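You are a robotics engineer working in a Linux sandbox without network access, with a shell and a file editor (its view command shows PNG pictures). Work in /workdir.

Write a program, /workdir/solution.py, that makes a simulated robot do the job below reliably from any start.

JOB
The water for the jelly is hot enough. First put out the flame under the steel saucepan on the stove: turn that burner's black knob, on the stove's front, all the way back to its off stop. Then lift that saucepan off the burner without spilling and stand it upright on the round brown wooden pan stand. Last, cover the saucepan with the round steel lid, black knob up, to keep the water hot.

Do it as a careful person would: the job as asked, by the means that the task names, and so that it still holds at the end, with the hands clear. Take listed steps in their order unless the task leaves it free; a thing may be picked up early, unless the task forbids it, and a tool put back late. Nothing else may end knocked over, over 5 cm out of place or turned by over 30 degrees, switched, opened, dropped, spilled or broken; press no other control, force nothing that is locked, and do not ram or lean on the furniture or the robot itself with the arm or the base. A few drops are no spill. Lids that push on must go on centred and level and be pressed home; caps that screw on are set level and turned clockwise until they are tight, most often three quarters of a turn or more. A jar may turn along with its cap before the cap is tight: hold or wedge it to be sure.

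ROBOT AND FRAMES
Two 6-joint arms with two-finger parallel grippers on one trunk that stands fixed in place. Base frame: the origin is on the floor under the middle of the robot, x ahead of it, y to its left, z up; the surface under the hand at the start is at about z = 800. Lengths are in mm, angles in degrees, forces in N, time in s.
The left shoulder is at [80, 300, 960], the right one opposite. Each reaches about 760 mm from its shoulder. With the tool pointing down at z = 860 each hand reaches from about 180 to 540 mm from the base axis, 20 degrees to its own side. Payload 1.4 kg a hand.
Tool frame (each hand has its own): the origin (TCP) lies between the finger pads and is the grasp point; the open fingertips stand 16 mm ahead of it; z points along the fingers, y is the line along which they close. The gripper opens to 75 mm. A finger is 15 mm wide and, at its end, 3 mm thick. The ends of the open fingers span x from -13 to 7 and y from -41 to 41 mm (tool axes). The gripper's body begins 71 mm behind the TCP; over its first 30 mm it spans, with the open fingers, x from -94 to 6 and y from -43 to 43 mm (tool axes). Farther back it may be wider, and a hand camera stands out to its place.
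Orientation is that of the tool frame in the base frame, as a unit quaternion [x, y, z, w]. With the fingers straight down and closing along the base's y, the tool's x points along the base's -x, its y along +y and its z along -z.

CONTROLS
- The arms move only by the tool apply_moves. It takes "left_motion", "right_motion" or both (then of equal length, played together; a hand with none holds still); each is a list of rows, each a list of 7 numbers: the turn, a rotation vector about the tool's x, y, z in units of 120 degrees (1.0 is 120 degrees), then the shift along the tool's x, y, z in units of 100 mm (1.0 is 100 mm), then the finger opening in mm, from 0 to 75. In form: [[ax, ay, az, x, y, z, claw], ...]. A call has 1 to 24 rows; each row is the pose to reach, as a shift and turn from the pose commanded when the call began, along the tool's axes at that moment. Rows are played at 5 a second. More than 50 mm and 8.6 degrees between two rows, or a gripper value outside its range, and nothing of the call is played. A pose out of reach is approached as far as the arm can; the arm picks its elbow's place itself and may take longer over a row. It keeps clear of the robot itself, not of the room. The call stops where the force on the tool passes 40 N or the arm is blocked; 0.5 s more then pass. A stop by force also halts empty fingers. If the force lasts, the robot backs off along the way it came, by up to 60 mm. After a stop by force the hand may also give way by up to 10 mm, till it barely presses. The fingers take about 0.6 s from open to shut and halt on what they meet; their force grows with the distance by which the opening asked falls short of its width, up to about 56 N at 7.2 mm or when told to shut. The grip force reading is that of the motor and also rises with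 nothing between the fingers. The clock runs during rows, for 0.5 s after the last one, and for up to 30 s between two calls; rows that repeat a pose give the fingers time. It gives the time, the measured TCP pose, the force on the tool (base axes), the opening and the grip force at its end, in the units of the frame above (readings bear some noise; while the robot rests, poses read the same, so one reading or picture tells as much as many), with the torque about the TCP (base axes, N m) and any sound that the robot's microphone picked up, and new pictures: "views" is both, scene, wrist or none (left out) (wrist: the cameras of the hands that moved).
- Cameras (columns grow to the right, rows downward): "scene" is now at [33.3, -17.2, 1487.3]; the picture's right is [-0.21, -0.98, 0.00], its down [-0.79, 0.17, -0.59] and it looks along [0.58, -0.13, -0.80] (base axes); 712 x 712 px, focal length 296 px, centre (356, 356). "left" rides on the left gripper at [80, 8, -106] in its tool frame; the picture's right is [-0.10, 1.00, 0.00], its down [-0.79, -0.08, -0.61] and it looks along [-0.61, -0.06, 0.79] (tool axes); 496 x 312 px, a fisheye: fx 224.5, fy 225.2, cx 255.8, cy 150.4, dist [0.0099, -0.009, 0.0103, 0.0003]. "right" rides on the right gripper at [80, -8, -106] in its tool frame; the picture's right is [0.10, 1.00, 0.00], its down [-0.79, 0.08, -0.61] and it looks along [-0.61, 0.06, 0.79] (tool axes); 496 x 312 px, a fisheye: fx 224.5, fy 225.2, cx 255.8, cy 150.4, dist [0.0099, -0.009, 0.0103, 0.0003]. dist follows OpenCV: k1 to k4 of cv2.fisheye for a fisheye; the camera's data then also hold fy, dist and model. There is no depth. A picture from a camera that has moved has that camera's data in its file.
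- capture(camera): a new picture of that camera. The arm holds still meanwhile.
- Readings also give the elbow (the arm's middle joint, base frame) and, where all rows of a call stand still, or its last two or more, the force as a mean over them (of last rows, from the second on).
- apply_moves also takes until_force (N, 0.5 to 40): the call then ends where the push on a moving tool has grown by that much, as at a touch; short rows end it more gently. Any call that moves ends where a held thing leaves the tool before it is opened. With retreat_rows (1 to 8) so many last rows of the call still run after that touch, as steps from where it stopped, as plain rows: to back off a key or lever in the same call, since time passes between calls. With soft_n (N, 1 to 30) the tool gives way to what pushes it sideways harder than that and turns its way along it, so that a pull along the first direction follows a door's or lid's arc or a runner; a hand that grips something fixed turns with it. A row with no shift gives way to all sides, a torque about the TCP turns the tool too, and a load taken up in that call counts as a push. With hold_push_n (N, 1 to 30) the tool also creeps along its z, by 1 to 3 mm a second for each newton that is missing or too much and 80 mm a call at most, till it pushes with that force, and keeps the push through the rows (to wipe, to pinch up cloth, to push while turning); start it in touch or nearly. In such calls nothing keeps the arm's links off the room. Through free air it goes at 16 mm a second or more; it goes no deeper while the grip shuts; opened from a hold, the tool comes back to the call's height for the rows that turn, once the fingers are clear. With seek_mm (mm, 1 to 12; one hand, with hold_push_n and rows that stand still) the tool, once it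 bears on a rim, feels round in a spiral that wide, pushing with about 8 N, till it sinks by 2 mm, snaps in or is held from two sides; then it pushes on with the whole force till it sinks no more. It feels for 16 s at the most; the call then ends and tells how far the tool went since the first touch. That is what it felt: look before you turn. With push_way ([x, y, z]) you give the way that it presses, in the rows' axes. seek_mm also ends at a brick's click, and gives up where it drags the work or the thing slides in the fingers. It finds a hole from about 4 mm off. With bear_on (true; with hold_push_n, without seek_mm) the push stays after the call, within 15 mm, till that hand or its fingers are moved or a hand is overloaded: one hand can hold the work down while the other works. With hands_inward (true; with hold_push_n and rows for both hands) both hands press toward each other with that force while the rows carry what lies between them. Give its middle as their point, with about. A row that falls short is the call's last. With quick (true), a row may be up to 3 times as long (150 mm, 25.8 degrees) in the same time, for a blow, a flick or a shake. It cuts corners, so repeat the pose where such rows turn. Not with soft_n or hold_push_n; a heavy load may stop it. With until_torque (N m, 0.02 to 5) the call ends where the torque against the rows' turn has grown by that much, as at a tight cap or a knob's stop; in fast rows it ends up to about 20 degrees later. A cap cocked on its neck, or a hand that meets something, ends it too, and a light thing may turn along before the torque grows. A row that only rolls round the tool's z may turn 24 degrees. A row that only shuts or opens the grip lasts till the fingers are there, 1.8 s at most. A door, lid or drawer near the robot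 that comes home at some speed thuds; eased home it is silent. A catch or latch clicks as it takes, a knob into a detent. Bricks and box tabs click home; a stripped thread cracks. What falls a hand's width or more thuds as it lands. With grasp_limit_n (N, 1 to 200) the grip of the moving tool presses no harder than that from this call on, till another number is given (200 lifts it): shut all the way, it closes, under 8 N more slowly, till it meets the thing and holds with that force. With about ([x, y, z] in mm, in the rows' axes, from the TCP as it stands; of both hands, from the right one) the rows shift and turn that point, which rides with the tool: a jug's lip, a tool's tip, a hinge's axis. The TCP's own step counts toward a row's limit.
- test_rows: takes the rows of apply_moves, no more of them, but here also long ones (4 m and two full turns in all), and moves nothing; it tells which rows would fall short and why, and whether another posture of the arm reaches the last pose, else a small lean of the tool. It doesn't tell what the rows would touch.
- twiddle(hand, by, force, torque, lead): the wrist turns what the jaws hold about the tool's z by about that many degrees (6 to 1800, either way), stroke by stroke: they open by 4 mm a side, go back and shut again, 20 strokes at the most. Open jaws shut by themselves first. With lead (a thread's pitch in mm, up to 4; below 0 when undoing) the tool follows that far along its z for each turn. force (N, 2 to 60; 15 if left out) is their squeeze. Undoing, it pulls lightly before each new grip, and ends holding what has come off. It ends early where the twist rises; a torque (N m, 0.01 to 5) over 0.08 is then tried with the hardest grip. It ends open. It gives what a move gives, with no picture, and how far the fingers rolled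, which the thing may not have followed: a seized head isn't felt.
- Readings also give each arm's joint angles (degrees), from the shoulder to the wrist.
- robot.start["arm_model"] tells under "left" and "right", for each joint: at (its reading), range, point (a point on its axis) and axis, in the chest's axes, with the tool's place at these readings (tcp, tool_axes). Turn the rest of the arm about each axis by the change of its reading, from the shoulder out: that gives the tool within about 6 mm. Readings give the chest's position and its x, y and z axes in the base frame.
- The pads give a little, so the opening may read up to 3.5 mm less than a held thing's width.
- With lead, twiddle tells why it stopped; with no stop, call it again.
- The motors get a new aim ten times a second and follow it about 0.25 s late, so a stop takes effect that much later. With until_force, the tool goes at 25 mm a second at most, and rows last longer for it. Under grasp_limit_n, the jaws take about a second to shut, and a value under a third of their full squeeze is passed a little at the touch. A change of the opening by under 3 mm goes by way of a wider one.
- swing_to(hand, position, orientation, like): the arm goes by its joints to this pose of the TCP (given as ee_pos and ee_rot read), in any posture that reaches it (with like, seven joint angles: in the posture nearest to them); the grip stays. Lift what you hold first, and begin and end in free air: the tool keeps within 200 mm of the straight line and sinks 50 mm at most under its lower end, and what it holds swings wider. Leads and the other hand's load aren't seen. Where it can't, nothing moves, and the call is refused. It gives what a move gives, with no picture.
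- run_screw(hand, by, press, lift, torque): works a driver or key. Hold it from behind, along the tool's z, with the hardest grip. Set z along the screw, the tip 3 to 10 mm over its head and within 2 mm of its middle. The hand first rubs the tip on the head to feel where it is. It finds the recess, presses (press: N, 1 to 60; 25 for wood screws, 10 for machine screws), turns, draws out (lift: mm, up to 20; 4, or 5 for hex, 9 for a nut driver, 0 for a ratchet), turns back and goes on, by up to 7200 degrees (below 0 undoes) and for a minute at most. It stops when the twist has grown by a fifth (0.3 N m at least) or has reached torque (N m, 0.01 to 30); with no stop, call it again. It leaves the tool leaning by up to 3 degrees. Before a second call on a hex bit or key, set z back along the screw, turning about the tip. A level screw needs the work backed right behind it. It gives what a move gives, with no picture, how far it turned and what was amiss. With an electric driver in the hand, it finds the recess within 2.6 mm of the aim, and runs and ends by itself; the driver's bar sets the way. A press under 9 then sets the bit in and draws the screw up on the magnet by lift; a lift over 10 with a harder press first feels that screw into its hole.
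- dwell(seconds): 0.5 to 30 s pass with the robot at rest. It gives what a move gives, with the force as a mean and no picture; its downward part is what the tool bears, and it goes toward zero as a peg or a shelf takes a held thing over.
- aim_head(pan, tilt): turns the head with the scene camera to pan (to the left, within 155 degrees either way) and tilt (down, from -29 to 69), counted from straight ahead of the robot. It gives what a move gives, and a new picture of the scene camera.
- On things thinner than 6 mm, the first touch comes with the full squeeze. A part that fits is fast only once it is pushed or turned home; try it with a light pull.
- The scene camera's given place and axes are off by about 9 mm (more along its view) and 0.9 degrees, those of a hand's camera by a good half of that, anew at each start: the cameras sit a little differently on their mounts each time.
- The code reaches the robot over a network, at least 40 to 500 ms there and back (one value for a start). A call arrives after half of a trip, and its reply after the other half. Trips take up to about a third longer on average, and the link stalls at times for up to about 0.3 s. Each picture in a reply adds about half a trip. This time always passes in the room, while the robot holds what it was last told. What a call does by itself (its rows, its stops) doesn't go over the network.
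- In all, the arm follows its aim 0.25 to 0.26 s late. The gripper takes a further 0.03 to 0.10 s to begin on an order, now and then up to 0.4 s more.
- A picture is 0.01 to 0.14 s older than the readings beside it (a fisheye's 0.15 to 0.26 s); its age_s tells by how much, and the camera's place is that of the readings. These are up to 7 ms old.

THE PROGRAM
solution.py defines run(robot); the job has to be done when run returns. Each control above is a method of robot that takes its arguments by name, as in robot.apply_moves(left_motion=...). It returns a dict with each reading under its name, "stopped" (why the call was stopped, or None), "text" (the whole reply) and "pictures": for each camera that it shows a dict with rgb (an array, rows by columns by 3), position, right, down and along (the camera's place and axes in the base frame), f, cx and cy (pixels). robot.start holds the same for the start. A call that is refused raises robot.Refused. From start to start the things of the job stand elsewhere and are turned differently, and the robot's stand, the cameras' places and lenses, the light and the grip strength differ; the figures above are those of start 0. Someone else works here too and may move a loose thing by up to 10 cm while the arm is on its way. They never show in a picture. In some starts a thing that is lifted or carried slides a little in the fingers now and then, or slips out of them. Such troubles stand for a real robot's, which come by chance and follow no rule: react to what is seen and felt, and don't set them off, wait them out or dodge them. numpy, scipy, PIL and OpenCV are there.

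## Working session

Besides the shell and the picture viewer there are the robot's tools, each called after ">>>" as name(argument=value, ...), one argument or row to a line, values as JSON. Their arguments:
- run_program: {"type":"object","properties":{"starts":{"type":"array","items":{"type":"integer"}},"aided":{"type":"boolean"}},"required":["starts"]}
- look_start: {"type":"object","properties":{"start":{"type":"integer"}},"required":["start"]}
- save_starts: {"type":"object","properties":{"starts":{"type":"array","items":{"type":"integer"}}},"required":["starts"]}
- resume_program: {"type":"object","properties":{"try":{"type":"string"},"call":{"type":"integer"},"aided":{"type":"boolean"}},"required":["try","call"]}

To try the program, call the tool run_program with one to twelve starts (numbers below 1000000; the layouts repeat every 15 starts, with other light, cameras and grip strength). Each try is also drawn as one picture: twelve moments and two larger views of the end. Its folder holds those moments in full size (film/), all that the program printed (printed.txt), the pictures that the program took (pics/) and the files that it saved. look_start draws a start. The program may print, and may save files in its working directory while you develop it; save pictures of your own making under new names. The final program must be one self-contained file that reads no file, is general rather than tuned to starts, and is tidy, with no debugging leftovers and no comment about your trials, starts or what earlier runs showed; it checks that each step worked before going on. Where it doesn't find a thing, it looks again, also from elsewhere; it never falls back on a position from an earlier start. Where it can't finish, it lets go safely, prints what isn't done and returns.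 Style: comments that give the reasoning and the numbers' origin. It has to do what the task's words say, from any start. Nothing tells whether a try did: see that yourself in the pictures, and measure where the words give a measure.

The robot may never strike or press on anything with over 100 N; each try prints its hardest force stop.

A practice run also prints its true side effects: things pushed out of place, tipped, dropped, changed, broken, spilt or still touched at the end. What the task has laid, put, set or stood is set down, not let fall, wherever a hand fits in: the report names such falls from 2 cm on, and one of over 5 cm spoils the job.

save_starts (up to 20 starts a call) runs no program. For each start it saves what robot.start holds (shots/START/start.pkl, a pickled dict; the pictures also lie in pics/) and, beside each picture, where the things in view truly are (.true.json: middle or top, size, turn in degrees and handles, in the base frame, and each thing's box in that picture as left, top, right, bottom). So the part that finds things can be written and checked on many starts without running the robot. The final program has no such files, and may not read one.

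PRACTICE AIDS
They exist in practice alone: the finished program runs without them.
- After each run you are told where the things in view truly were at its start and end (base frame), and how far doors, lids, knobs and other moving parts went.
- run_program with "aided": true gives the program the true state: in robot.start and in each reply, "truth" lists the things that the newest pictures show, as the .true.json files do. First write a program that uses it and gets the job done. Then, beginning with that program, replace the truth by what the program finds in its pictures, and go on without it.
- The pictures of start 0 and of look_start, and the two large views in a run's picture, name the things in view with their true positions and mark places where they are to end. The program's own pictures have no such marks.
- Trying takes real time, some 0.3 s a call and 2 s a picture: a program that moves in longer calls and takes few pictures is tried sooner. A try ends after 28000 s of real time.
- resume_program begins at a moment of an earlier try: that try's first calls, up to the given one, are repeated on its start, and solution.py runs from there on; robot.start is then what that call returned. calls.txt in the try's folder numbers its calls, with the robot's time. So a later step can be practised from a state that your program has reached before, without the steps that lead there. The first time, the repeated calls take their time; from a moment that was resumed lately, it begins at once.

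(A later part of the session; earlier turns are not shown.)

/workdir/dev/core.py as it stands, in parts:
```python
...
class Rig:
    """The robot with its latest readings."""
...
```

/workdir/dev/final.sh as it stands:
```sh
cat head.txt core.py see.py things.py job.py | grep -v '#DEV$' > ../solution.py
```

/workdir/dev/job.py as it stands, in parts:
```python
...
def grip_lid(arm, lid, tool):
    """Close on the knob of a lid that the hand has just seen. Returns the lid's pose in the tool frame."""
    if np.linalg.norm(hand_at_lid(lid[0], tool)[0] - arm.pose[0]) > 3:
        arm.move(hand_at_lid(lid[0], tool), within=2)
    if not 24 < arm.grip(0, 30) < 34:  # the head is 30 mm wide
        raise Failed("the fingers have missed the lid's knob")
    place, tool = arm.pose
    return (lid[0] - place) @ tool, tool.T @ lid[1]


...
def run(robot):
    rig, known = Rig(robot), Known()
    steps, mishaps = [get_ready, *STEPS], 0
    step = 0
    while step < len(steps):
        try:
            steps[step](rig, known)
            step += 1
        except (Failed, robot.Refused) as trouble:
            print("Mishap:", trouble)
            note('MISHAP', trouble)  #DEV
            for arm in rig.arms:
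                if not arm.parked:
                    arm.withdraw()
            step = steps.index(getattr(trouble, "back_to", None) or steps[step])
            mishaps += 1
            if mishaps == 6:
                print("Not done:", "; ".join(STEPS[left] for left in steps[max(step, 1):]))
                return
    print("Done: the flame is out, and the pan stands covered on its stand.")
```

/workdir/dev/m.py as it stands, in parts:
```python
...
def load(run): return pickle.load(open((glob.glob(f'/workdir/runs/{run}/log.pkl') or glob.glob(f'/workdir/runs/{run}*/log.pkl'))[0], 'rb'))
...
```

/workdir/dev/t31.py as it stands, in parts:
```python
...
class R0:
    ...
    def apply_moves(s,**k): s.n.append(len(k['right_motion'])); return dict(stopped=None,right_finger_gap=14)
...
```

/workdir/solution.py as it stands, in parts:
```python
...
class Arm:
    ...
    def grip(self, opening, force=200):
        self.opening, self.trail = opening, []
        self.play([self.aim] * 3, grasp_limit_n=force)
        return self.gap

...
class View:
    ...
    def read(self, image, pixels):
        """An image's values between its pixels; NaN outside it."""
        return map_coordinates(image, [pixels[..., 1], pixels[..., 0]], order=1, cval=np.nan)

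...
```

View /tmp/m114.png

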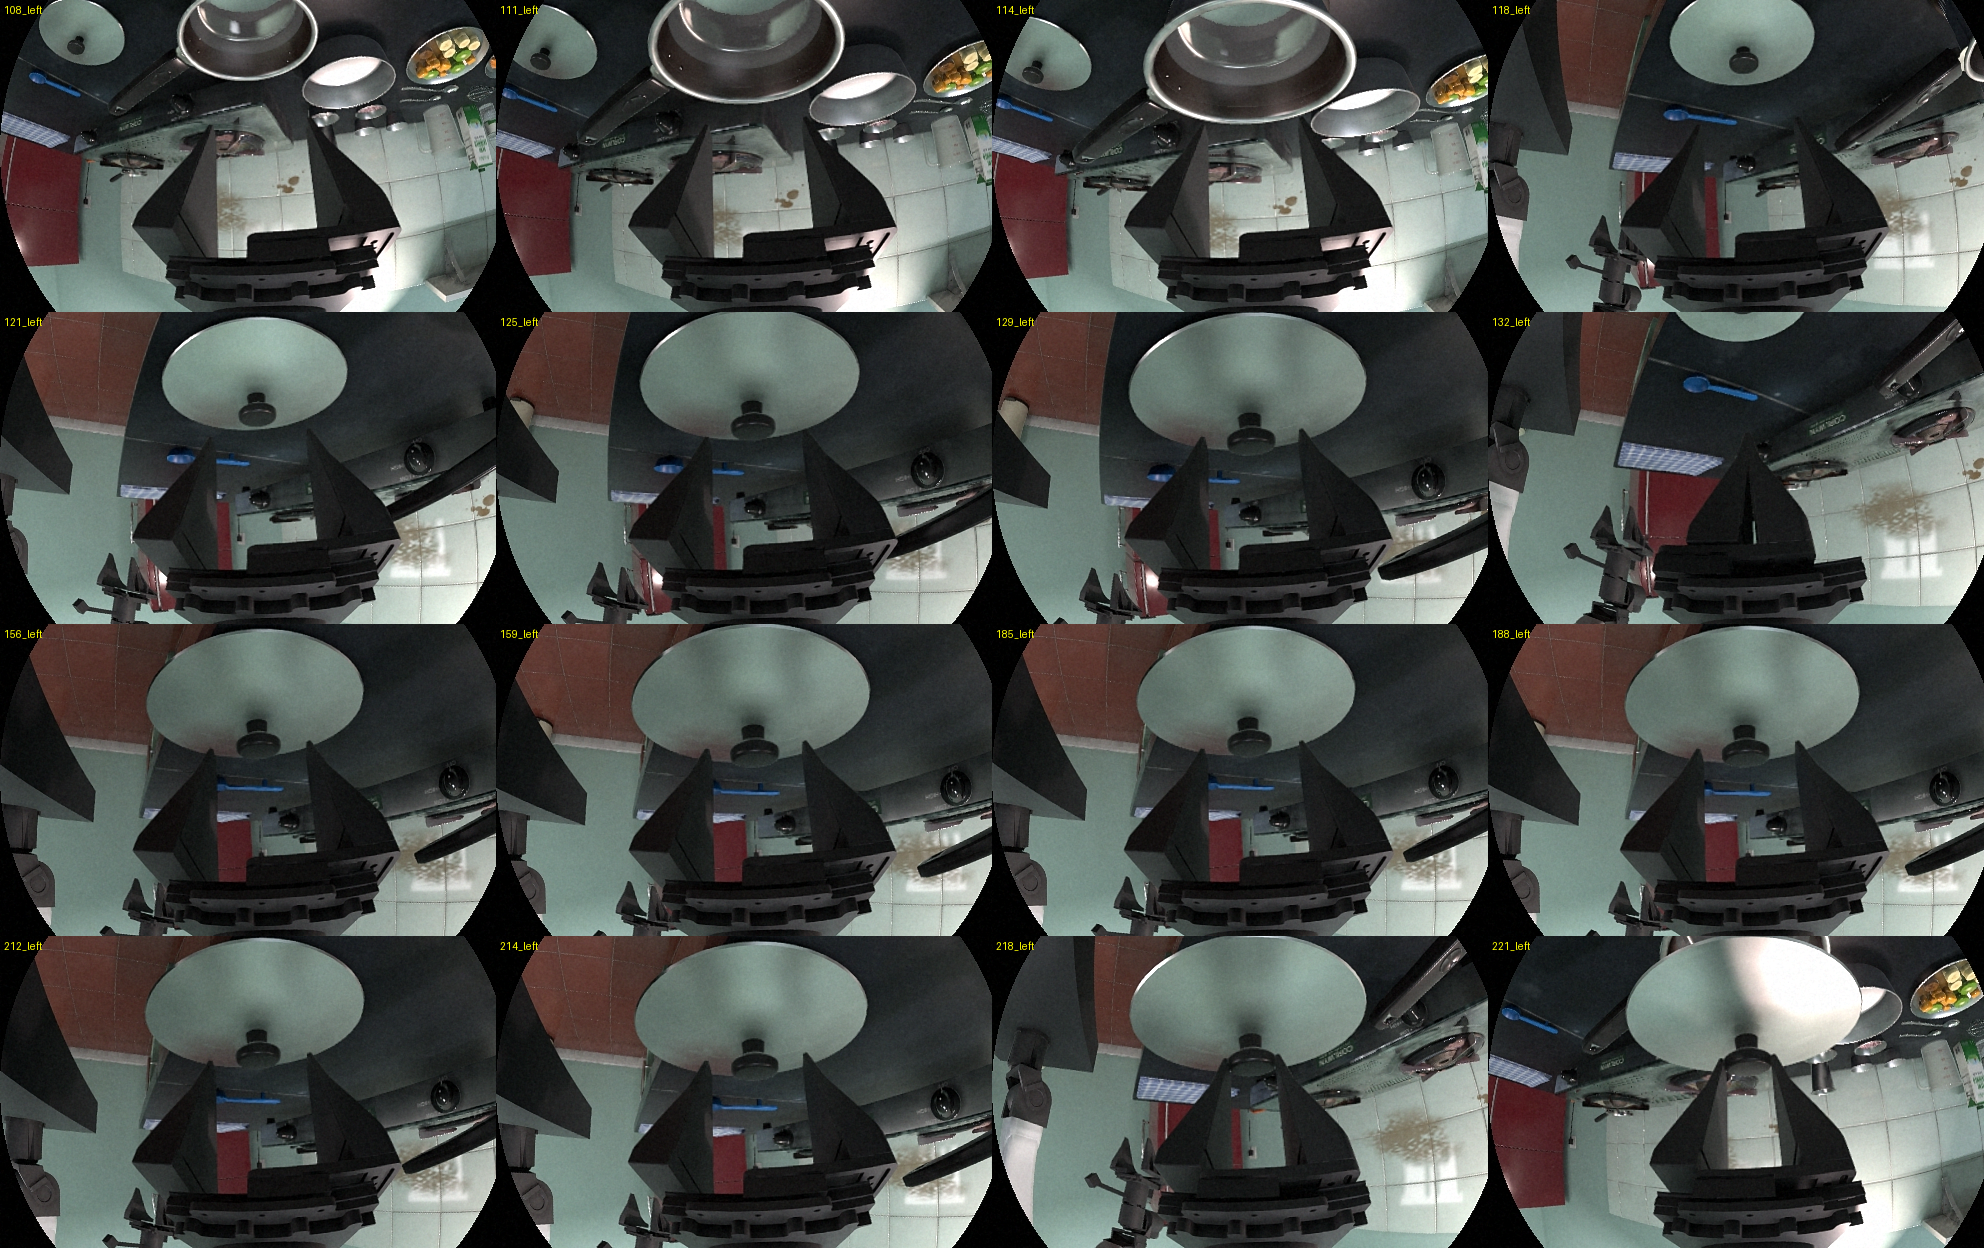

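```bash
cd /workdir; cp solution.py dev/sol_final_025.py; cat dev/rec.py; cat dev/lib.py | head -80; cat runs/025_start114/pics/129_left.json; python3 - <<'E'
from PIL import Image, ImageDraw
import os
sets=[('024_start103',['061_scene','063_right']),]
for r in ['024_start103','024_start104','024_start108','025_start110','025_start111','025_start114']:
    print(r, ' '.join(sorted(n[:-4] for n in os.listdir(f'runs/{r}/pics') if n.endswith('png'))))
E
```

```text
# ---- dev recorder
import pickle, sys, traceback
np.set_printoptions(precision=1, suppress=True, linewidth=200)
LOG = []; TRUTH = {}; DEV = []
def note(*a):
    if not DEV: DEV.append(open('dev.txt', 'w'))
    print(*a, file=DEV[0], flush=True)
def tp(name='steel saucepan'):
    t = TRUTH.get(name)
    if not t: return
    if name == 'steel saucepan':
        h = np.array(t['handles'][0]); note('       TRUE pan axis', (h - turn(Z * (t['yaw'] + 2.3)) @ X * 150)[:2], 'handle', h, 'tilt', t['tilt'], 'yaw', t['yaw'], 'z', t['foot_top_z'])
    else: note('       TRUE', name, *[t[k] for k in ('centre', 'tilt', 'foot_top_z', 'now') if k in t])
class Rec:
    def __init__(s, robot):
        s.r = robot; s.start = robot.start; s.Refused = robot.Refused
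        s.keep('start', {}, robot.start, '')
    def keep(s, name, kw, rep, who):
        for t in rep.get('truth') or []: TRUTH[t['name']] = t
        LOG.append(dict(name=name, kw=kw, rep=rep, who=who))
        h = kw.get('hand') or ('left' if 'left_motion' in kw else 'right' if 'right_motion' in kw else None)
        line = f"{len(LOG)-1:3d} t={rep.get('t')} {who} {name}"
        if h:
            line += f" {h[0]}{len(kw.get(h+'_motion', []))} p={rep[h+'_ee_pos']} gap={rep[h+'_finger_gap']} F={rep[h+'_wrist_force']}"
        if rep.get('pictures'): line += ' PIC'
        if rep.get('stopped'): line += ' STOP ' + rep['stopped'][:110]
        for k in rep:
            if 'sound' in k or 'hear' in k: line += f' {k}={rep[k]}'
        note(line)
    def __getattr__(s, name):
        def f(**kw):
            rep = getattr(s.r, name)(**kw)
            st = [fr.name for fr in traceback.extract_stack()[:-1]]
            st = [n for n in st[st.index('run') + 1:] if n not in ('run', 'call', 'play', 'look', 'arrive', '<lambda>')]
            s.keep(name, kw, rep, '>'.join(st))
            return rep
        return f
_run = run
def run(robot):
    try: _run(Rec(robot))
    finally: pickle.dump(LOG, open('log.pkl', 'wb'))
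import numpy as np, cv2, pickle, json, os
from scipy.spatial.transform import Rotation as Rot
from scipy.optimize import least_squares
np.set_printoptions(precision=1, suppress=True, linewidth=170)

def unit(v):
    v = np.asarray(v, float); return v / np.linalg.norm(v)
def rot(axis, deg):
    return Rot.from_rotvec(unit(axis) * np.radians(deg)).as_matrix()
X, Y, Z = np.eye(3)
DOWN = np.diag([-1., 1., -1.])
def tool(pitch, yaw=0, roll=0):
    """pitch below horizontal, yaw left, roll about tool z"""
    return rot(Z, yaw) @ rot(Y, pitch - 90) @ DOWN @ rot(Z, roll)
def rotvec(R): return np.degrees(Rot.from_matrix(R).as_rotvec())

class Kin:
    def __init__(s, start, side):
        m = start['arm_model'][side]
        idx = [0, 1, 3, 4, 5, 6]
        C = np.array(start['chest axes']).T; c = np.array(start['chest position'])
        s.at = np.array(m['at'])[idx]; s.range = np.array(m['range'])[idx]
        s.pt = np.array(m['point'])[idx] @ C.T + c
        s.ax = np.array(m['axis'])[idx] @ C.T
        s.p0 = C @ m['tcp'] + c; s.R0 = Rot.from_matrix(C @ np.array(m['tool_axes']).T).as_matrix()
    def fk(s, q, full=False):
        R = np.eye(3); t = np.zeros(3); pts = []; axs = []
        for i in range(6):
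            pts.append(R @ s.pt[i] + t); axs.append(R @ s.ax[i])
            Ri = rot(s.ax[i], q[i] - s.at[i])
            t = t + R @ (s.pt[i] - Ri @ s.pt[i]); R = R @ Ri
        if full: return R @ s.p0 + t, R @ s.R0, np.array(pts), np.array(axs)
        return R @ s.p0 + t, R @ s.R0
    def ik(s, p, R, q=None):
        q = np.array(s.at if q is None else q, float)
        for _ in range(60):
            pp, RR, pts, axs = s.fk(q, True)
            e = np.r_[p - pp, 200 * np.radians(rotvec(R @ RR.T))]
            if np.linalg.norm(e) < .05: break
            J = np.r_[np.cross(axs, pp - pts).T, 200 * axs.T]
            d = np.degrees(np.linalg.solve(J.T @ J + 100 * np.eye(6), J.T @ e))
            d *= min(1, 20 / abs(d).max())
            q = np.clip(q + d, s.range[:, 0], s.range[:, 1])
        return q, np.linalg.norm(e)
    def margin(s, q): return min((q - s.range[:, 0]).min(), (s.range[:, 1] - q).min())

def project(cam, P):
    P = np.asarray(P, float) - cam['position']
    x, y, z = P @ cam['right'], P @ cam['down'], P @ cam['along']
    if cam.get('model') == 'fisheye':
        r = np.hypot(x, y) + 1e-9; th = np.arctan2(r, z); k = cam['dist']
        d = th * (1 + k[0]*th**2 + k[1]*th**4 + k[2]*th**6 + k[3]*th**8) / r
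        return np.stack([cam['cx'] + cam['f'] * x * d, cam['cy'] + cam['fy'] * y * d], -1)
    return np.stack([cam['cx'] + cam['f'] * x / z, cam['cy'] + cam['f'] * y / z], -1)
def ray(cam, uv):
    uv = np.asarray(uv, float)
    x = (uv[..., 0] - cam['cx']) / cam['f']; y = (uv[..., 1] - cam['cy']) / cam.get('fy', cam['f'])
    z = np.ones_like(x)
    if cam.get('model') == 'fisheye':
        d = np.hypot(x, y) + 1e-9; th = d.copy(); k = cam['dist']
        for _ in range(8): th = d / (1 + k[0]*th**2 + k[1]*th**4 + k[2]*th**6 + k[3]*th**8)
        x, y, z = x / d * np.sin(th), y / d * np.sin(th), np.cos(th)
    v = x[..., None] * cam['right'] + y[..., None] * cam['down'] + z[..., None] * cam['along']
    return v / np.linalg.norm(v, axis=-1, keepdims=True)


def expm(v): return Rot.from_rotvec(np.radians(v)).as_matrix()
class Bot:
    def __init__(s, robot):
        s.r = robot; s.last = robot.start; s.log = []
        s.kin = {h: Kin(robot.start, h) for h in ('left', 'right')}
        s.gap = {'left': 75, 'right': 75}
        s.truth = {}; s.f = open('dev.txt', 'w')
        s.cmd = {h: s.pose(h) for h in s.gap}
        s.take(robot.start)
    def pr(s, *a): print(*a, file=s.f, flush=True)
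    def take(s, rep, tag=''):
        s.last = {**s.last, **rep}
        for th in rep.get('truth') or []: s.truth[th['name']] = th
        s.log.append((tag, rep, dict(s.cmd)))
{"position": [283.6, 45.3, 880.5], "right": [0.7991, 0.5992, 0.0499], "down": [0.1411, -0.2676, 0.9531], "along": [0.5844, -0.7546, -0.2983], "f": 224.5, "cx": 255.8, "cy": 150.4, "fy": 225.2, "dist": [0.0099, -0.009, 0.0103, 0.0003], "model": "fisheye", "age_s": 0.207}024_start103 000_left 000_right 000_scene 003_left 008_right 011_scene 015_right 020_right 024_right 027_right 035_right 039_right 041_right 045_right 055_right 060_scene 061_scene 063_right 067_right 069_right 073_right 078_scene 080_scene 082_scene 088_scene 089_scene 090_scene 092_left 096_left 099_left 104_left 108_left 111_left 117_scene 118_scene 121_right 125_right 129_right 134_right 137_right 140_right 143_right 146_right 147_scene 149_right 153_right 161_right 166_scene
024_start104 000_left 000_right 000_scene 003_left 008_right 011_scene 015_left 018_left 021_left 025_left 033_left 035_left 040_left 044_left 055_left 060_scene 061_scene 063_right 067_right 069_right 072_right 077_scene 079_scene 081_scene 085_scene 091_scene 092_scene 093_scene 095_right 099_right 103_right 108_right 110_right 112_right 118_scene 119_scene 121_right 124_right 129_right 133_right 138_right 141_right 143_right 147_right 148_scene 150_right 154_right 163_right 167_scene
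024_start108 000_left 000_right 000_scene 003_left 008_right 011_scene 015_left 019_left 024_left 027_left 036_left 039_left 043_left 048_left 058_left 063_scene 064_scene 068_left 071_left 076_left 081_left 086_left 088_left 092_left 105_right 107_right 111_right 115_right 121_scene 123_scene 125_scene 129_scene 134_scene 135_scene 136_scene 138_left 142_left 146_left 150_left 155_left 157_left 163_scene 164_scene 166_left 169_left 171_left 176_left 178_left 182_left 186_left 193_scene 194_scene 196_left 200_left 203_left 208_left 211_left 214_left 216_left 220_left 221_scene 223_left 226_left 233_left 237_scene
025_start110 000_left 000_right 000_scene 003_left 008_right 011_scene 015_left 018_left 021_left 026_left 035_left 038_left 041_left 045_left 053_left 058_scene 059_scene 063_left 066_left 070_left 072_left 076_left 079_left 082_left 094_right 098_right 100_right 105_right 112_scene 114_scene 116_scene 121_scene 122_scene 123_scene 125_left 128_left 131_left 135_left 137_left 140_left 142_left 148_scene 149_scene 151_left 154_left 156_left 161_left 163_left 165_left 169_left 176_scene 177_scene 179_left 182_left 184_left 189_left 191_left 194_left 197_left 201_left 202_scene 204_left 207_left 211_left 216_scene
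025_start111 000_left 000_right 000_scene 003_left 008_right 011_scene 016_right 018_right 023_right 025_right 034_right 037_right 042_right 047_right 055_right 060_scene 061_scene 063_right 067_right 069_right 072_right 079_scene 081_scene 083_scene 087_scene 093_scene 094_scene 095_scene 097_left 099_left 102_left 106_left 110_left 114_left 117_left 123_scene 124_scene 127_right 130_right 134_right 138_right 142_right 145_right 147_right 151_right 152_scene 154_right 157_right 164_right 168_scene
025_start114 000_left 000_right 000_scene 003_left 008_right 011_scene 016_left 019_left 023_left 027_left 035_left 038_left 043_left 046_left 055_left 060_scene 061_scene 065_left 067_left 070_left 076_scene 077_scene 079_right 083_right 085_right 089_right 094_scene 096_scene 098_scene 104_scene 105_scene 106_scene 108_left 111_left 114_left 118_left 121_left 125_left 129_left 132_left 137_scene 138_scene 140_left 143_left 145_left 150_left 152_left 156_left 159_left 166_scene 167_scene 169_left 172_left 174_left 179_left 182_left 185_left 188_left 194_scene 195_scene 197_left 200_left 202_left 207_left 209_left 212_left 214_left 218_left 219_scene 221_left 224_left 228_left 233_scene
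```

```bash
cd /workdir/runs; python3 - <<'E'
from PIL import Image, ImageDraw
S=[('024_start103','090_scene','117_scene','111_left'),('024_start104','093_scene','118_scene','112_right'),('024_start108','136_scene','163_scene','157_left'),
('025_start110','123_scene','148_scene','142_left'),('025_start111','095_scene','123_scene','117_left'),('025_start114','061_scene','076_scene','070_left')]
im=Image.new('RGB',(560*2+496,6*240))
for j,(r,a,b,c) in enumerate(S):
    for i,n in enumerate((a,b)):
        p=Image.open(f'{r}/pics/{n}.png').convert('RGB').crop((180,330,460,450+30)).resize((560,300)).crop((0,30,560,270))
        ImageDraw.Draw(p).text((4,4),r+' '+n,fill=(255,255,0)); im.paste(p,(i*560,j*240))
    p=Image.open(f'{r}/pics/{c}.png').convert('RGB').crop((0,0,496,240)); ImageDraw.Draw(p).text((4,4),c,fill=(255,255,0)); im.paste(p,(1120,j*240))
im.save('/tmp/moved.png')
E
```

```text
(no output)
```

View /tmp/moved.png

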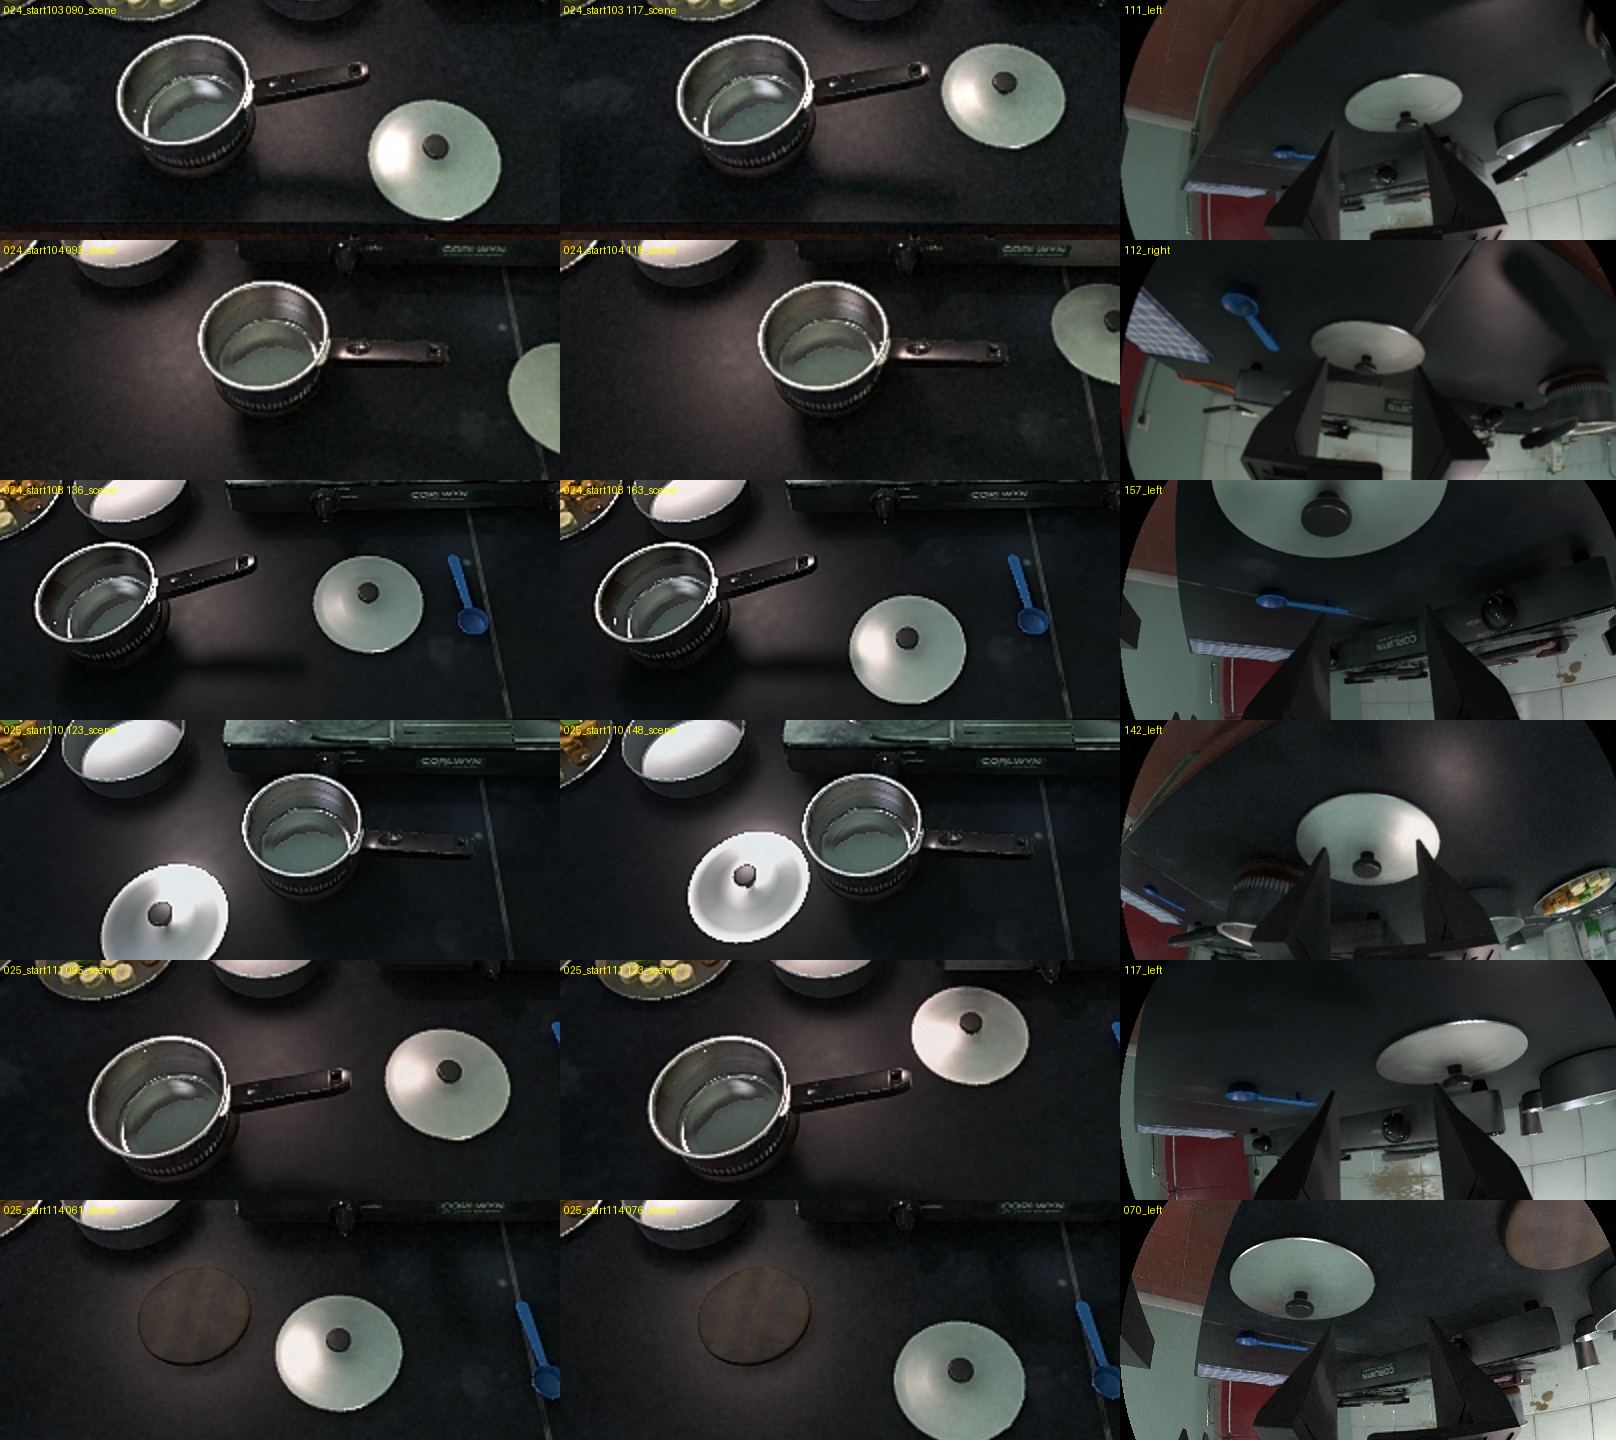

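```bash
cd /workdir/dev; cat > e9.py <<'E'

FORCE, DEEPER = 200, 0
def run(robot):
    rig = Rig.__new__(Rig); rig.robot = robot
    import pickle
    st = pickle.load(open('/workdir/dev/st114.pkl', 'rb')) if 'arm_model' not in robot.start else robot.start
    print(sorted(robot.start))
E
grep -n "resume\|arm_model" e8.py e7.py | head; cat e8.py | head -50; ls ../shots | head -30
```

```text
def run(robot):
    b = Bot(robot)
    T = b.truth
    hd = np.array(T['steel saucepan']['handles'][0]); c = hd[:2] + [150, -7]
    h = 'right'; K = b.kin[h]
    def now(): t = b.truth['steel saucepan']; b.pr('   pan', t['centre'], t['tilt'], t['yaw'], t['foot_top_z'], t['handles'])
    b.move(h, [400, -300, 1020], tool(60), tag='up')
    b.swing('left', [330, 420, 1000], tool(70, 20))
    p, R = handle_grip(c, 177.3, 0, -1, 156, (-12, 0))
    b.swing(h, p - 110 * R[:, 2], R, tag='pre'); b.grip(h, 60)
    b.move(h, p - 70 * R[:, 2], R, tag='pre'); b.settle(h, p - 70 * R[:, 2], R, n=1)
    b.fix(h, p, R, tag='in')
    b.grip(h, 0, views='both'); now()
    p, R = b.pose(h)
    C = np.array([c[0] - 8, c[1], 950]); com = R.T @ (C - p)
    def carry(states, tag):
        q = b.q(h); rows = []; ls = []
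        for C, yaw, fr in states:
            R1 = rot(Z, yaw) @ R; p1 = C - R1 @ com
            pose, q, l, e = loaded(K, p1, R1, com, q, fr); rows.append(pose); ls.append(int(l[3]))
        b.pr(tag, len(rows), ls, q)
        b.path(h, rows, step=50, turn=8.6, tag=tag, tgt=(p1, R1), views='scene'); b.pr('  tau', torques(b, h), b.q(h) - q, l); now()
    C1 = C + [0, 0, 70]; C2 = np.array([540, -150, 1020.])
    st = [(C, 0, f) for f in (.35, .7, 1)] + [(C + (C1 - C) * s, 0, 1) for s in (.2, .45, .7, .9, 1)] + [(C1 + (C2 - C1) * s, -25 * s, 1) for s in smooth(16)]
    carry(st, 'lift')
    if b.last['stopped']: return b.dump()
    C3 = np.array([400, 190, 1020.])
    carry([(C2 + (C3 - C2) * s, -25 + 125 * s, 1) for s in (np.arange(1, 25) / 24 * .6 + .4 * smooth(24))], 'swing')
    if b.last['stopped']: return b.dump()
    carry([(C3, 100 - 2 * s, 1) for s in range(1, 4)], 'static')
    y = 94
    while not b.last['stopped'] and y > 50:
        y -= 4
        carry([(C3, y + 2, 1), (C3, y, 1), (C3, y, 1), (C3, y, 1), (C3, y, 1), (C3, y, 1)], 'static')
    b.dump()
0
1
10
11
12
13
14
15
16
17
18
19
2
3
4
5
6
7
8
9
```

```bash
cd /workdir/dev; cat > e9.py <<'E'
import numpy as np
from scipy.spatial.transform import Rotation
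FORCE, DEEPER = 30, 0
def run(robot):
    r = robot.start
    R = Rotation.from_quat(r['left_ee_rot']).as_matrix(); up = R[2]
    def go(rows, **k):
        r = robot.apply_moves(left_motion=rows, **k)
        print(r['t'], r['left_ee_pos'], 'gap', r['left_finger_gap'], 'grip', r['left_gripper_force'], r['stopped'], [r[k] for k in r if 'sound' in k],
              [(t['centre'], t['tilt']) for t in r.get('truth') or [] if t['name'] == 'saucepan lid'])
        return r
    print('pitch', np.degrees(np.arcsin(-R[2, 2])))
    if DEEPER: go([[0, 0, 0, 0, 0, DEEPER / 100, 60]] * 2)
    go([[0] * 7] * 3, grasp_limit_n=FORCE, views='wrist')
    for i in range(8):
        r = go([[0, 0, 0, *(up * .2).tolist(), 0]], views='wrist')
        if r['left_finger_gap'] < 8: break
E
cp e9.py ../solution.py
```

```text
(no output)
```

>>> resume_program(
  try="025_start114",
  call=106,
  aided=true,
)

```text
start 114: the program ran to its end; ended at 199 s after 9 calls; force stops 0; side effects: pan lid was dropped, not set down; picture: runs/026_start114/film.png
truly, at the start (base frame, mm): left burner knob middle [579.0, 3.0, 856.0], turned to 90.0 degrees (shut 0.0, open 140.0); steel saucepan middle [697.0, 6.0, 970.0], turned 175.0 degrees; wooden pan stand middle [456.0, 198.0, 807.0], turned -5.0 degrees; saucepan lid middle [405.0, 12.0, 816.0], turned 168.0 degrees; blue measuring spoon middle [401.0, -232.0, 808.0], turned 7.0 degrees; right burner knob middle [579.0, -352.0, 856.0], turned to 0.0 degrees (shut 0.0, open 140.0); round cake mould middle [645.0, 315.0, 829.0], turned -90.0 degrees; banana slice middle [596.0, 518.0, 818.0], turned -41.0 degrees; banana slice middle [596.0, 519.0, 809.0], turned -35.0 degrees; banana slice middle [592.0, 563.0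, 818.0], turned -84.0 degrees; banana slice middle [593.0, 561.0, 809.0], turned -76.0 degrees; banana slice middle [627.0, 543.0, 816.0], turned -34.0 degrees; banana slice middle [623.0, 545.0, 808.0], turned -27.0 degrees; drip tray middle [757.0, -351.0, 884.0], turned -90.0 degrees; burner head middle [757.0, -351.0, 884.0], turned -90.0 degrees; pan support middle [757.0, -351.0, 901.0], turned -90.0 degrees
truly, at the end (base frame, mm): left burner knob middle [579.0, 3.0, 856.0], turned to 0.0 degrees (shut 0.0, open 140.0); steel saucepan middle [438.0, 125.0, 871.0], turned -94.0 degrees; wooden pan stand middle [456.0, 198.0, 806.0], turned -5.0 degrees; saucepan lid middle [363.0, -62.0, 817.0], turned 167.0 degrees; blue measuring spoon middle [401.0, -232.0, 808.0], turned 7.0 degrees; tea towel middle [448.0, -688.0, 803.0], its own corners [[281.0, -574.0, 801.0], [283.0, -579.0, 803.0], [290.0, -578.0, 804.0], [294.0, -578.0, 806.0]], 26% lying open; right burner knob middle [579.0, -352.0, 856.0], turned to 0.0 degrees (shut 0.0, open 140.0); pan support middle [758.0, 4.0, 901.0], turned -90.0 degrees; burner head middle [758.0, 4.0, 884.0], turned -90.0 degrees; drip tray middle [758.0, 4.0, 884.0], turned -90.0 degrees; gas stove middle [755.0, -188.0, 845.0], turned -90.0 degrees
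truly, parts that move: left burner knob turns from 0 (shut) to 140 (open) degrees: 90 at the start, -0 to 90.1 on the way, 0 at the end; right burner knob turns from 0 (shut) to 140 (open) degrees: 0 at the start, 0 to 0 on the way, 0 at the end; right crockery cupboard door turns from 0 (shut) to 108 (open) degrees: 0 at the start, 0 to 0 on the way, 0 at the end
pitch 55.02128177178221
187.8 [361.1, -54.1, 838.5] gap 30.3 grip 26.0 None [] [([365.0, -61.0, 817.0], 0)]
189.2 [356.8, -49.6, 841.8] gap 30.3 grip 26.2 None [] [([360.0, -56.0, 819.0], 2)]
190.5 [357.8, -50.6, 865.1] gap 30.3 grip 26.7 None [] [([361.0, -57.0, 842.0], 2)]
191.9 [358.3, -51.5, 883.6] gap 30.3 grip 26.0 None [] [([362.0, -58.0, 861.0], 2)]
193.3 [358.6, -51.4, 903.2] gap 30.3 grip 26.5 None [] [([362.0, -58.0, 880.0], 2)]
194.7 [358.9, -51.6, 922.7] gap 30.3 grip 25.8 None [] [([362.0, -59.0, 900.0], 2)]
196.1 [359.2, -52.5, 942.0] gap 30.3 grip 25.8 None [] [([362.0, -60.0, 919.0], 2)]
197.5 [358.7, -52.4, 962.6] gap 30.3 grip 26.4 None [] [([362.0, -60.0, 939.0], 2)]
198.9 [361.5, -55.3, 987.2] gap 25.7 grip 0.0 None [] [([363.0, -62.0, 820.0], 0)]
```

```bash
cd /workdir/dev; sed -i 's/^FORCE, DEEPER = .*/FORCE, DEEPER = 200, 3/; s/range(8)/range(10)/' e9.py; cp e9.py ../solution.py
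```

```text
(no output)
```

>>> resume_program(
  try="025_start114",
  call=106,
  aided=true,
)

```text
start 114: the program ran to its end; ended at 202 s after 12 calls; force stops 0; side effects: pan lid is still touched; picture: runs/027_start114/film.png
truly, at the start (base frame, mm): left burner knob middle [579.0, 3.0, 856.0], turned to 90.0 degrees (shut 0.0, open 140.0); steel saucepan middle [697.0, 6.0, 970.0], turned 175.0 degrees; wooden pan stand middle [456.0, 198.0, 807.0], turned -5.0 degrees; saucepan lid middle [405.0, 12.0, 816.0], turned 168.0 degrees; blue measuring spoon middle [401.0, -232.0, 808.0], turned 7.0 degrees; right burner knob middle [579.0, -352.0, 856.0], turned to 0.0 degrees (shut 0.0, open 140.0); round cake mould middle [645.0, 315.0, 829.0], turned -90.0 degrees; banana slice middle [596.0, 518.0, 818.0], turned -41.0 degrees; banana slice middle [596.0, 519.0, 809.0], turned -35.0 degrees; banana slice middle [592.0, 563.0, 818.0], turned -84.0 degrees; banana slice middle [593.0, 561.0, 809.0], turned -76.0 degrees; banana slice middle [627.0, 543.0, 816.0], turned -34.0 degrees; banana slice middle [623.0, 545.0, 808.0], turned -27.0 degrees; drip tray middle [757.0, -351.0, 884.0], turned -90.0 degrees; burner head middle [757.0, -351.0, 884.0], turned -90.0 degrees; pan support middle [757.0, -351.0, 901.0], turned -90.0 degrees
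truly, at the end (base frame, mm): left burner knob middle [579.0, 3.0, 856.0], turned to 0.0 degrees (shut 0.0, open 140.0); steel saucepan middle [438.0, 125.0, 871.0], turned -94.0 degrees; wooden pan stand middle [456.0, 198.0, 806.0], turned -5.0 degrees; saucepan lid middle [364.0, -63.0, 1010.0], turned 167.0 degrees; blue measuring spoon middle [401.0, -232.0, 808.0], turned 7.0 degrees; tea towel middle [448.0, -688.0, 803.0], its own corners [[281.0, -574.0, 801.0], [283.0, -579.0, 803.0], [290.0, -578.0, 804.0], [294.0, -578.0, 806.0]], 26% lying open; right burner knob middle [579.0, -352.0, 856.0], turned to 0.0 degrees (shut 0.0, open 140.0); pan support middle [758.0, 4.0, 901.0], turned -90.0 degrees; burner head middle [758.0, 4.0, 884.0], turned -90.0 degrees; drip tray middle [758.0, 4.0, 884.0], turned -90.0 degrees; gas stove middle [755.0, -188.0, 845.0], turned -90.0 degrees
truly, parts that move: left burner knob turns from 0 (shut) to 140 (open) degrees: 90 at the start, 0 to 90 on the way, 0 at the end; right burner knob turns from 0 (shut) to 140 (open) degrees: 0 at the start, 0 to 0 on the way, 0 at the end; right crockery cupboard door turns from 0 (shut) to 108 (open) degrees: 0 at the start, 0 to 0 on the way, 0 at the end
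pitch 55.02128177178221
186.4 [360.7, -53.9, 834.7] gap 60.1 grip 0.1 None [] [([365.0, -61.0, 816.0], 0)]
188.2 [360.8, -54.0, 834.8] gap 30.0 grip 58.4 None [] [([365.0, -61.0, 817.0], 0)]
189.5 [357.0, -49.6, 838.7] gap 30.0 grip 57.6 None [] [([361.0, -56.0, 819.0], 2)]
190.9 [359.2, -51.9, 861.6] gap 30.0 grip 58.4 None [] [([363.0, -59.0, 842.0], 1)]
192.2 [359.3, -52.3, 880.2] gap 30.0 grip 57.6 None [] [([363.0, -59.0, 861.0], 2)]
193.6 [358.9, -51.3, 900.7] gap 30.0 grip 58.1 None [] [([363.0, -59.0, 881.0], 1)]
195.0 [360.0, -52.4, 920.3] gap 30.0 grip 58.1 None [] [([364.0, -60.0, 901.0], 2)]
196.4 [360.2, -52.7, 940.1] gap 30.0 grip 58.2 None [] [([364.0, -60.0, 921.0], 2)]
197.8 [360.6, -52.7, 960.0] gap 30.0 grip 57.8 None [] [([364.0, -61.0, 941.0], 2)]
199.1 [361.0, -53.5, 979.4] gap 30.0 grip 58.3 None [] [([364.0, -61.0, 960.0], 2)]
200.5 [361.6, -55.1, 1003.9] gap 30.0 grip 58.2 None [] [([365.0, -63.0, 985.0], 1)]
201.8 [360.8, -54.6, 1028.7] gap 30.0 grip 57.9 None [] [([364.0, -63.0, 1010.0], 1)]
```

```bash
cd /workdir/dev; sed -i 's/^FORCE, DEEPER = .*/FORCE, DEEPER = 200, 0/' e9.py; cp e9.py ../solution.py
```

```text
(no output)
```

>>> resume_program(
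  try="025_start114",
  call=106,
  aided=true,
)

```text
start 114: the program ran to its end; ended at 201 s after 11 calls; force stops 0; side effects: pan lid is still touched; picture: runs/028_start114/film.png
truly, at the start (base frame, mm): left burner knob middle [579.0, 3.0, 856.0], turned to 90.0 degrees (shut 0.0, open 140.0); steel saucepan middle [697.0, 6.0, 970.0], turned 175.0 degrees; wooden pan stand middle [456.0, 198.0, 807.0], turned -5.0 degrees; saucepan lid middle [405.0, 12.0, 816.0], turned 168.0 degrees; blue measuring spoon middle [401.0, -232.0, 808.0], turned 7.0 degrees; right burner knob middle [579.0, -352.0, 856.0], turned to 0.0 degrees (shut 0.0, open 140.0); round cake mould middle [645.0, 315.0, 829.0], turned -90.0 degrees; banana slice middle [596.0, 518.0, 818.0], turned -41.0 degrees; banana slice middle [596.0, 519.0, 809.0], turned -35.0 degrees; banana slice middle [592.0, 563.0, 818.0], turned -84.0 degrees; banana slice middle [593.0, 561.0, 809.0], turned -76.0 degrees; banana slice middle [627.0, 543.0, 816.0], turned -34.0 degrees; banana slice middle [623.0, 545.0, 808.0], turned -27.0 degrees; drip tray middle [757.0, -351.0, 884.0], turned -90.0 degrees; burner head middle [757.0, -351.0, 884.0], turned -90.0 degrees; pan support middle [757.0, -351.0, 901.0], turned -90.0 degrees
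truly, at the end (base frame, mm): left burner knob middle [579.0, 3.0, 856.0], turned to 0.0 degrees (shut 0.0, open 140.0); steel saucepan middle [438.0, 125.0, 871.0], turned -94.0 degrees; wooden pan stand middle [456.0, 198.0, 806.0], turned -5.0 degrees; saucepan lid middle [362.0, -62.0, 1011.0], turned 167.0 degrees; blue measuring spoon middle [401.0, -232.0, 808.0], turned 7.0 degrees; tea towel middle [448.0, -688.0, 803.0], its own corners [[281.0, -574.0, 801.0], [283.0, -579.0, 803.0], [290.0, -578.0, 804.0], [294.0, -578.0, 806.0]], 26% lying open; right burner knob middle [579.0, -352.0, 856.0], turned to 0.0 degrees (shut 0.0, open 140.0); pan support middle [758.0, 4.0, 901.0], turned -90.0 degrees; burner head middle [758.0, 4.0, 884.0], turned -90.0 degrees; drip tray middle [758.0, 4.0, 884.0], turned -90.0 degrees; gas stove middle [755.0, -188.0, 845.0], turned -90.0 degrees
truly, parts that move: left burner knob turns from 0 (shut) to 140 (open) degrees: 90 at the start, 0 to 90 on the way, 0 at the end; right burner knob turns from 0 (shut) to 140 (open) degrees: 0 at the start, 0 to 0 on the way, 0 at the end; right crockery cupboard door turns from 0 (shut) to 108 (open) degrees: 0 at the start, 0 to 0 on the way, 0 at the end
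pitch 55.02128177178221
186.8 [361.0, -54.1, 838.5] gap 30.0 grip 57.8 None [] [([366.0, -61.0, 817.0], 0)]
188.1 [356.4, -49.5, 841.7] gap 30.0 grip 58.3 None [] [([360.0, -56.0, 819.0], 2)]
189.5 [357.2, -50.6, 865.2] gap 30.0 grip 58.3 None [] [([361.0, -57.0, 842.0], 2)]
190.9 [358.4, -51.5, 883.5] gap 30.0 grip 57.6 None [] [([362.0, -58.0, 860.0], 2)]
192.2 [358.5, -51.8, 903.2] gap 30.0 grip 57.4 None [] [([362.0, -59.0, 880.0], 2)]
193.6 [357.9, -51.2, 922.8] gap 30.0 grip 58.0 None [] [([361.0, -58.0, 900.0], 2)]
195.0 [359.2, -51.9, 942.6] gap 30.0 grip 58.2 None [] [([362.0, -59.0, 919.0], 2)]
196.4 [359.3, -52.9, 962.1] gap 30.0 grip 58.0 None [] [([362.0, -60.0, 939.0], 2)]
197.8 [359.1, -52.6, 982.4] gap 30.0 grip 58.4 None [] [([362.0, -60.0, 959.0], 2)]
199.1 [359.9, -53.0, 1006.1] gap 30.0 grip 58.0 None [] [([363.0, -61.0, 983.0], 2)]
200.5 [359.1, -54.2, 1033.7] gap 30.0 grip 57.9 None [] [([362.0, -63.0, 1012.0], 1)]
```

```bash
cd /workdir/dev; grep -l "left the tool\|slipped" ../runs/*/printed.txt | tr '\n' ' '; echo; cp job.py job_v4.py
python3 - <<'E'
s=open('job.py').read()
a='''    if not 24 < arm.grip(0, 30) < 34:  # the head is 30 mm wide
'''
b='''    # The knob is hard and only the fingertips reach it, so it gets the full squeeze.
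    if not 24 < arm.grip(0) < 34:  # its head is 30 mm wide
'''
assert s.count(a)==1
s=s.replace(a,b)
assert s.count('mishaps == 6')==1
s=s.replace('mishaps == 6','mishaps == 8')
open('job.py','w').write(s)
E
sh final.sh; diff sol_final_025.py ../solution.py
```

```text
../runs/003_start0/printed.txt ../runs/016_start3/printed.txt ../runs/018_start3/printed.txt ../runs/019_start21/printed.txt ../runs/019_start24/printed.txt ../runs/019_start25/printed.txt ../runs/021_start46/printed.txt ../runs/022_start61/printed.txt ../runs/022_start64/printed.txt ../runs/024_start108/printed.txt ../runs/025_start110/printed.txt ../runs/025_start114/printed.txt 
1043c1043,1044
<     if not 24 < arm.grip(0, 30) < 34:  # the head is 30 mm wide
---
>     # The knob is hard and only the fingertips reach it, so it gets the full squeeze.
>     if not 24 < arm.grip(0) < 34:  # its head is 30 mm wide
1207c1208
<             if mishaps == 6:
---
>             if mishaps == 8:
```

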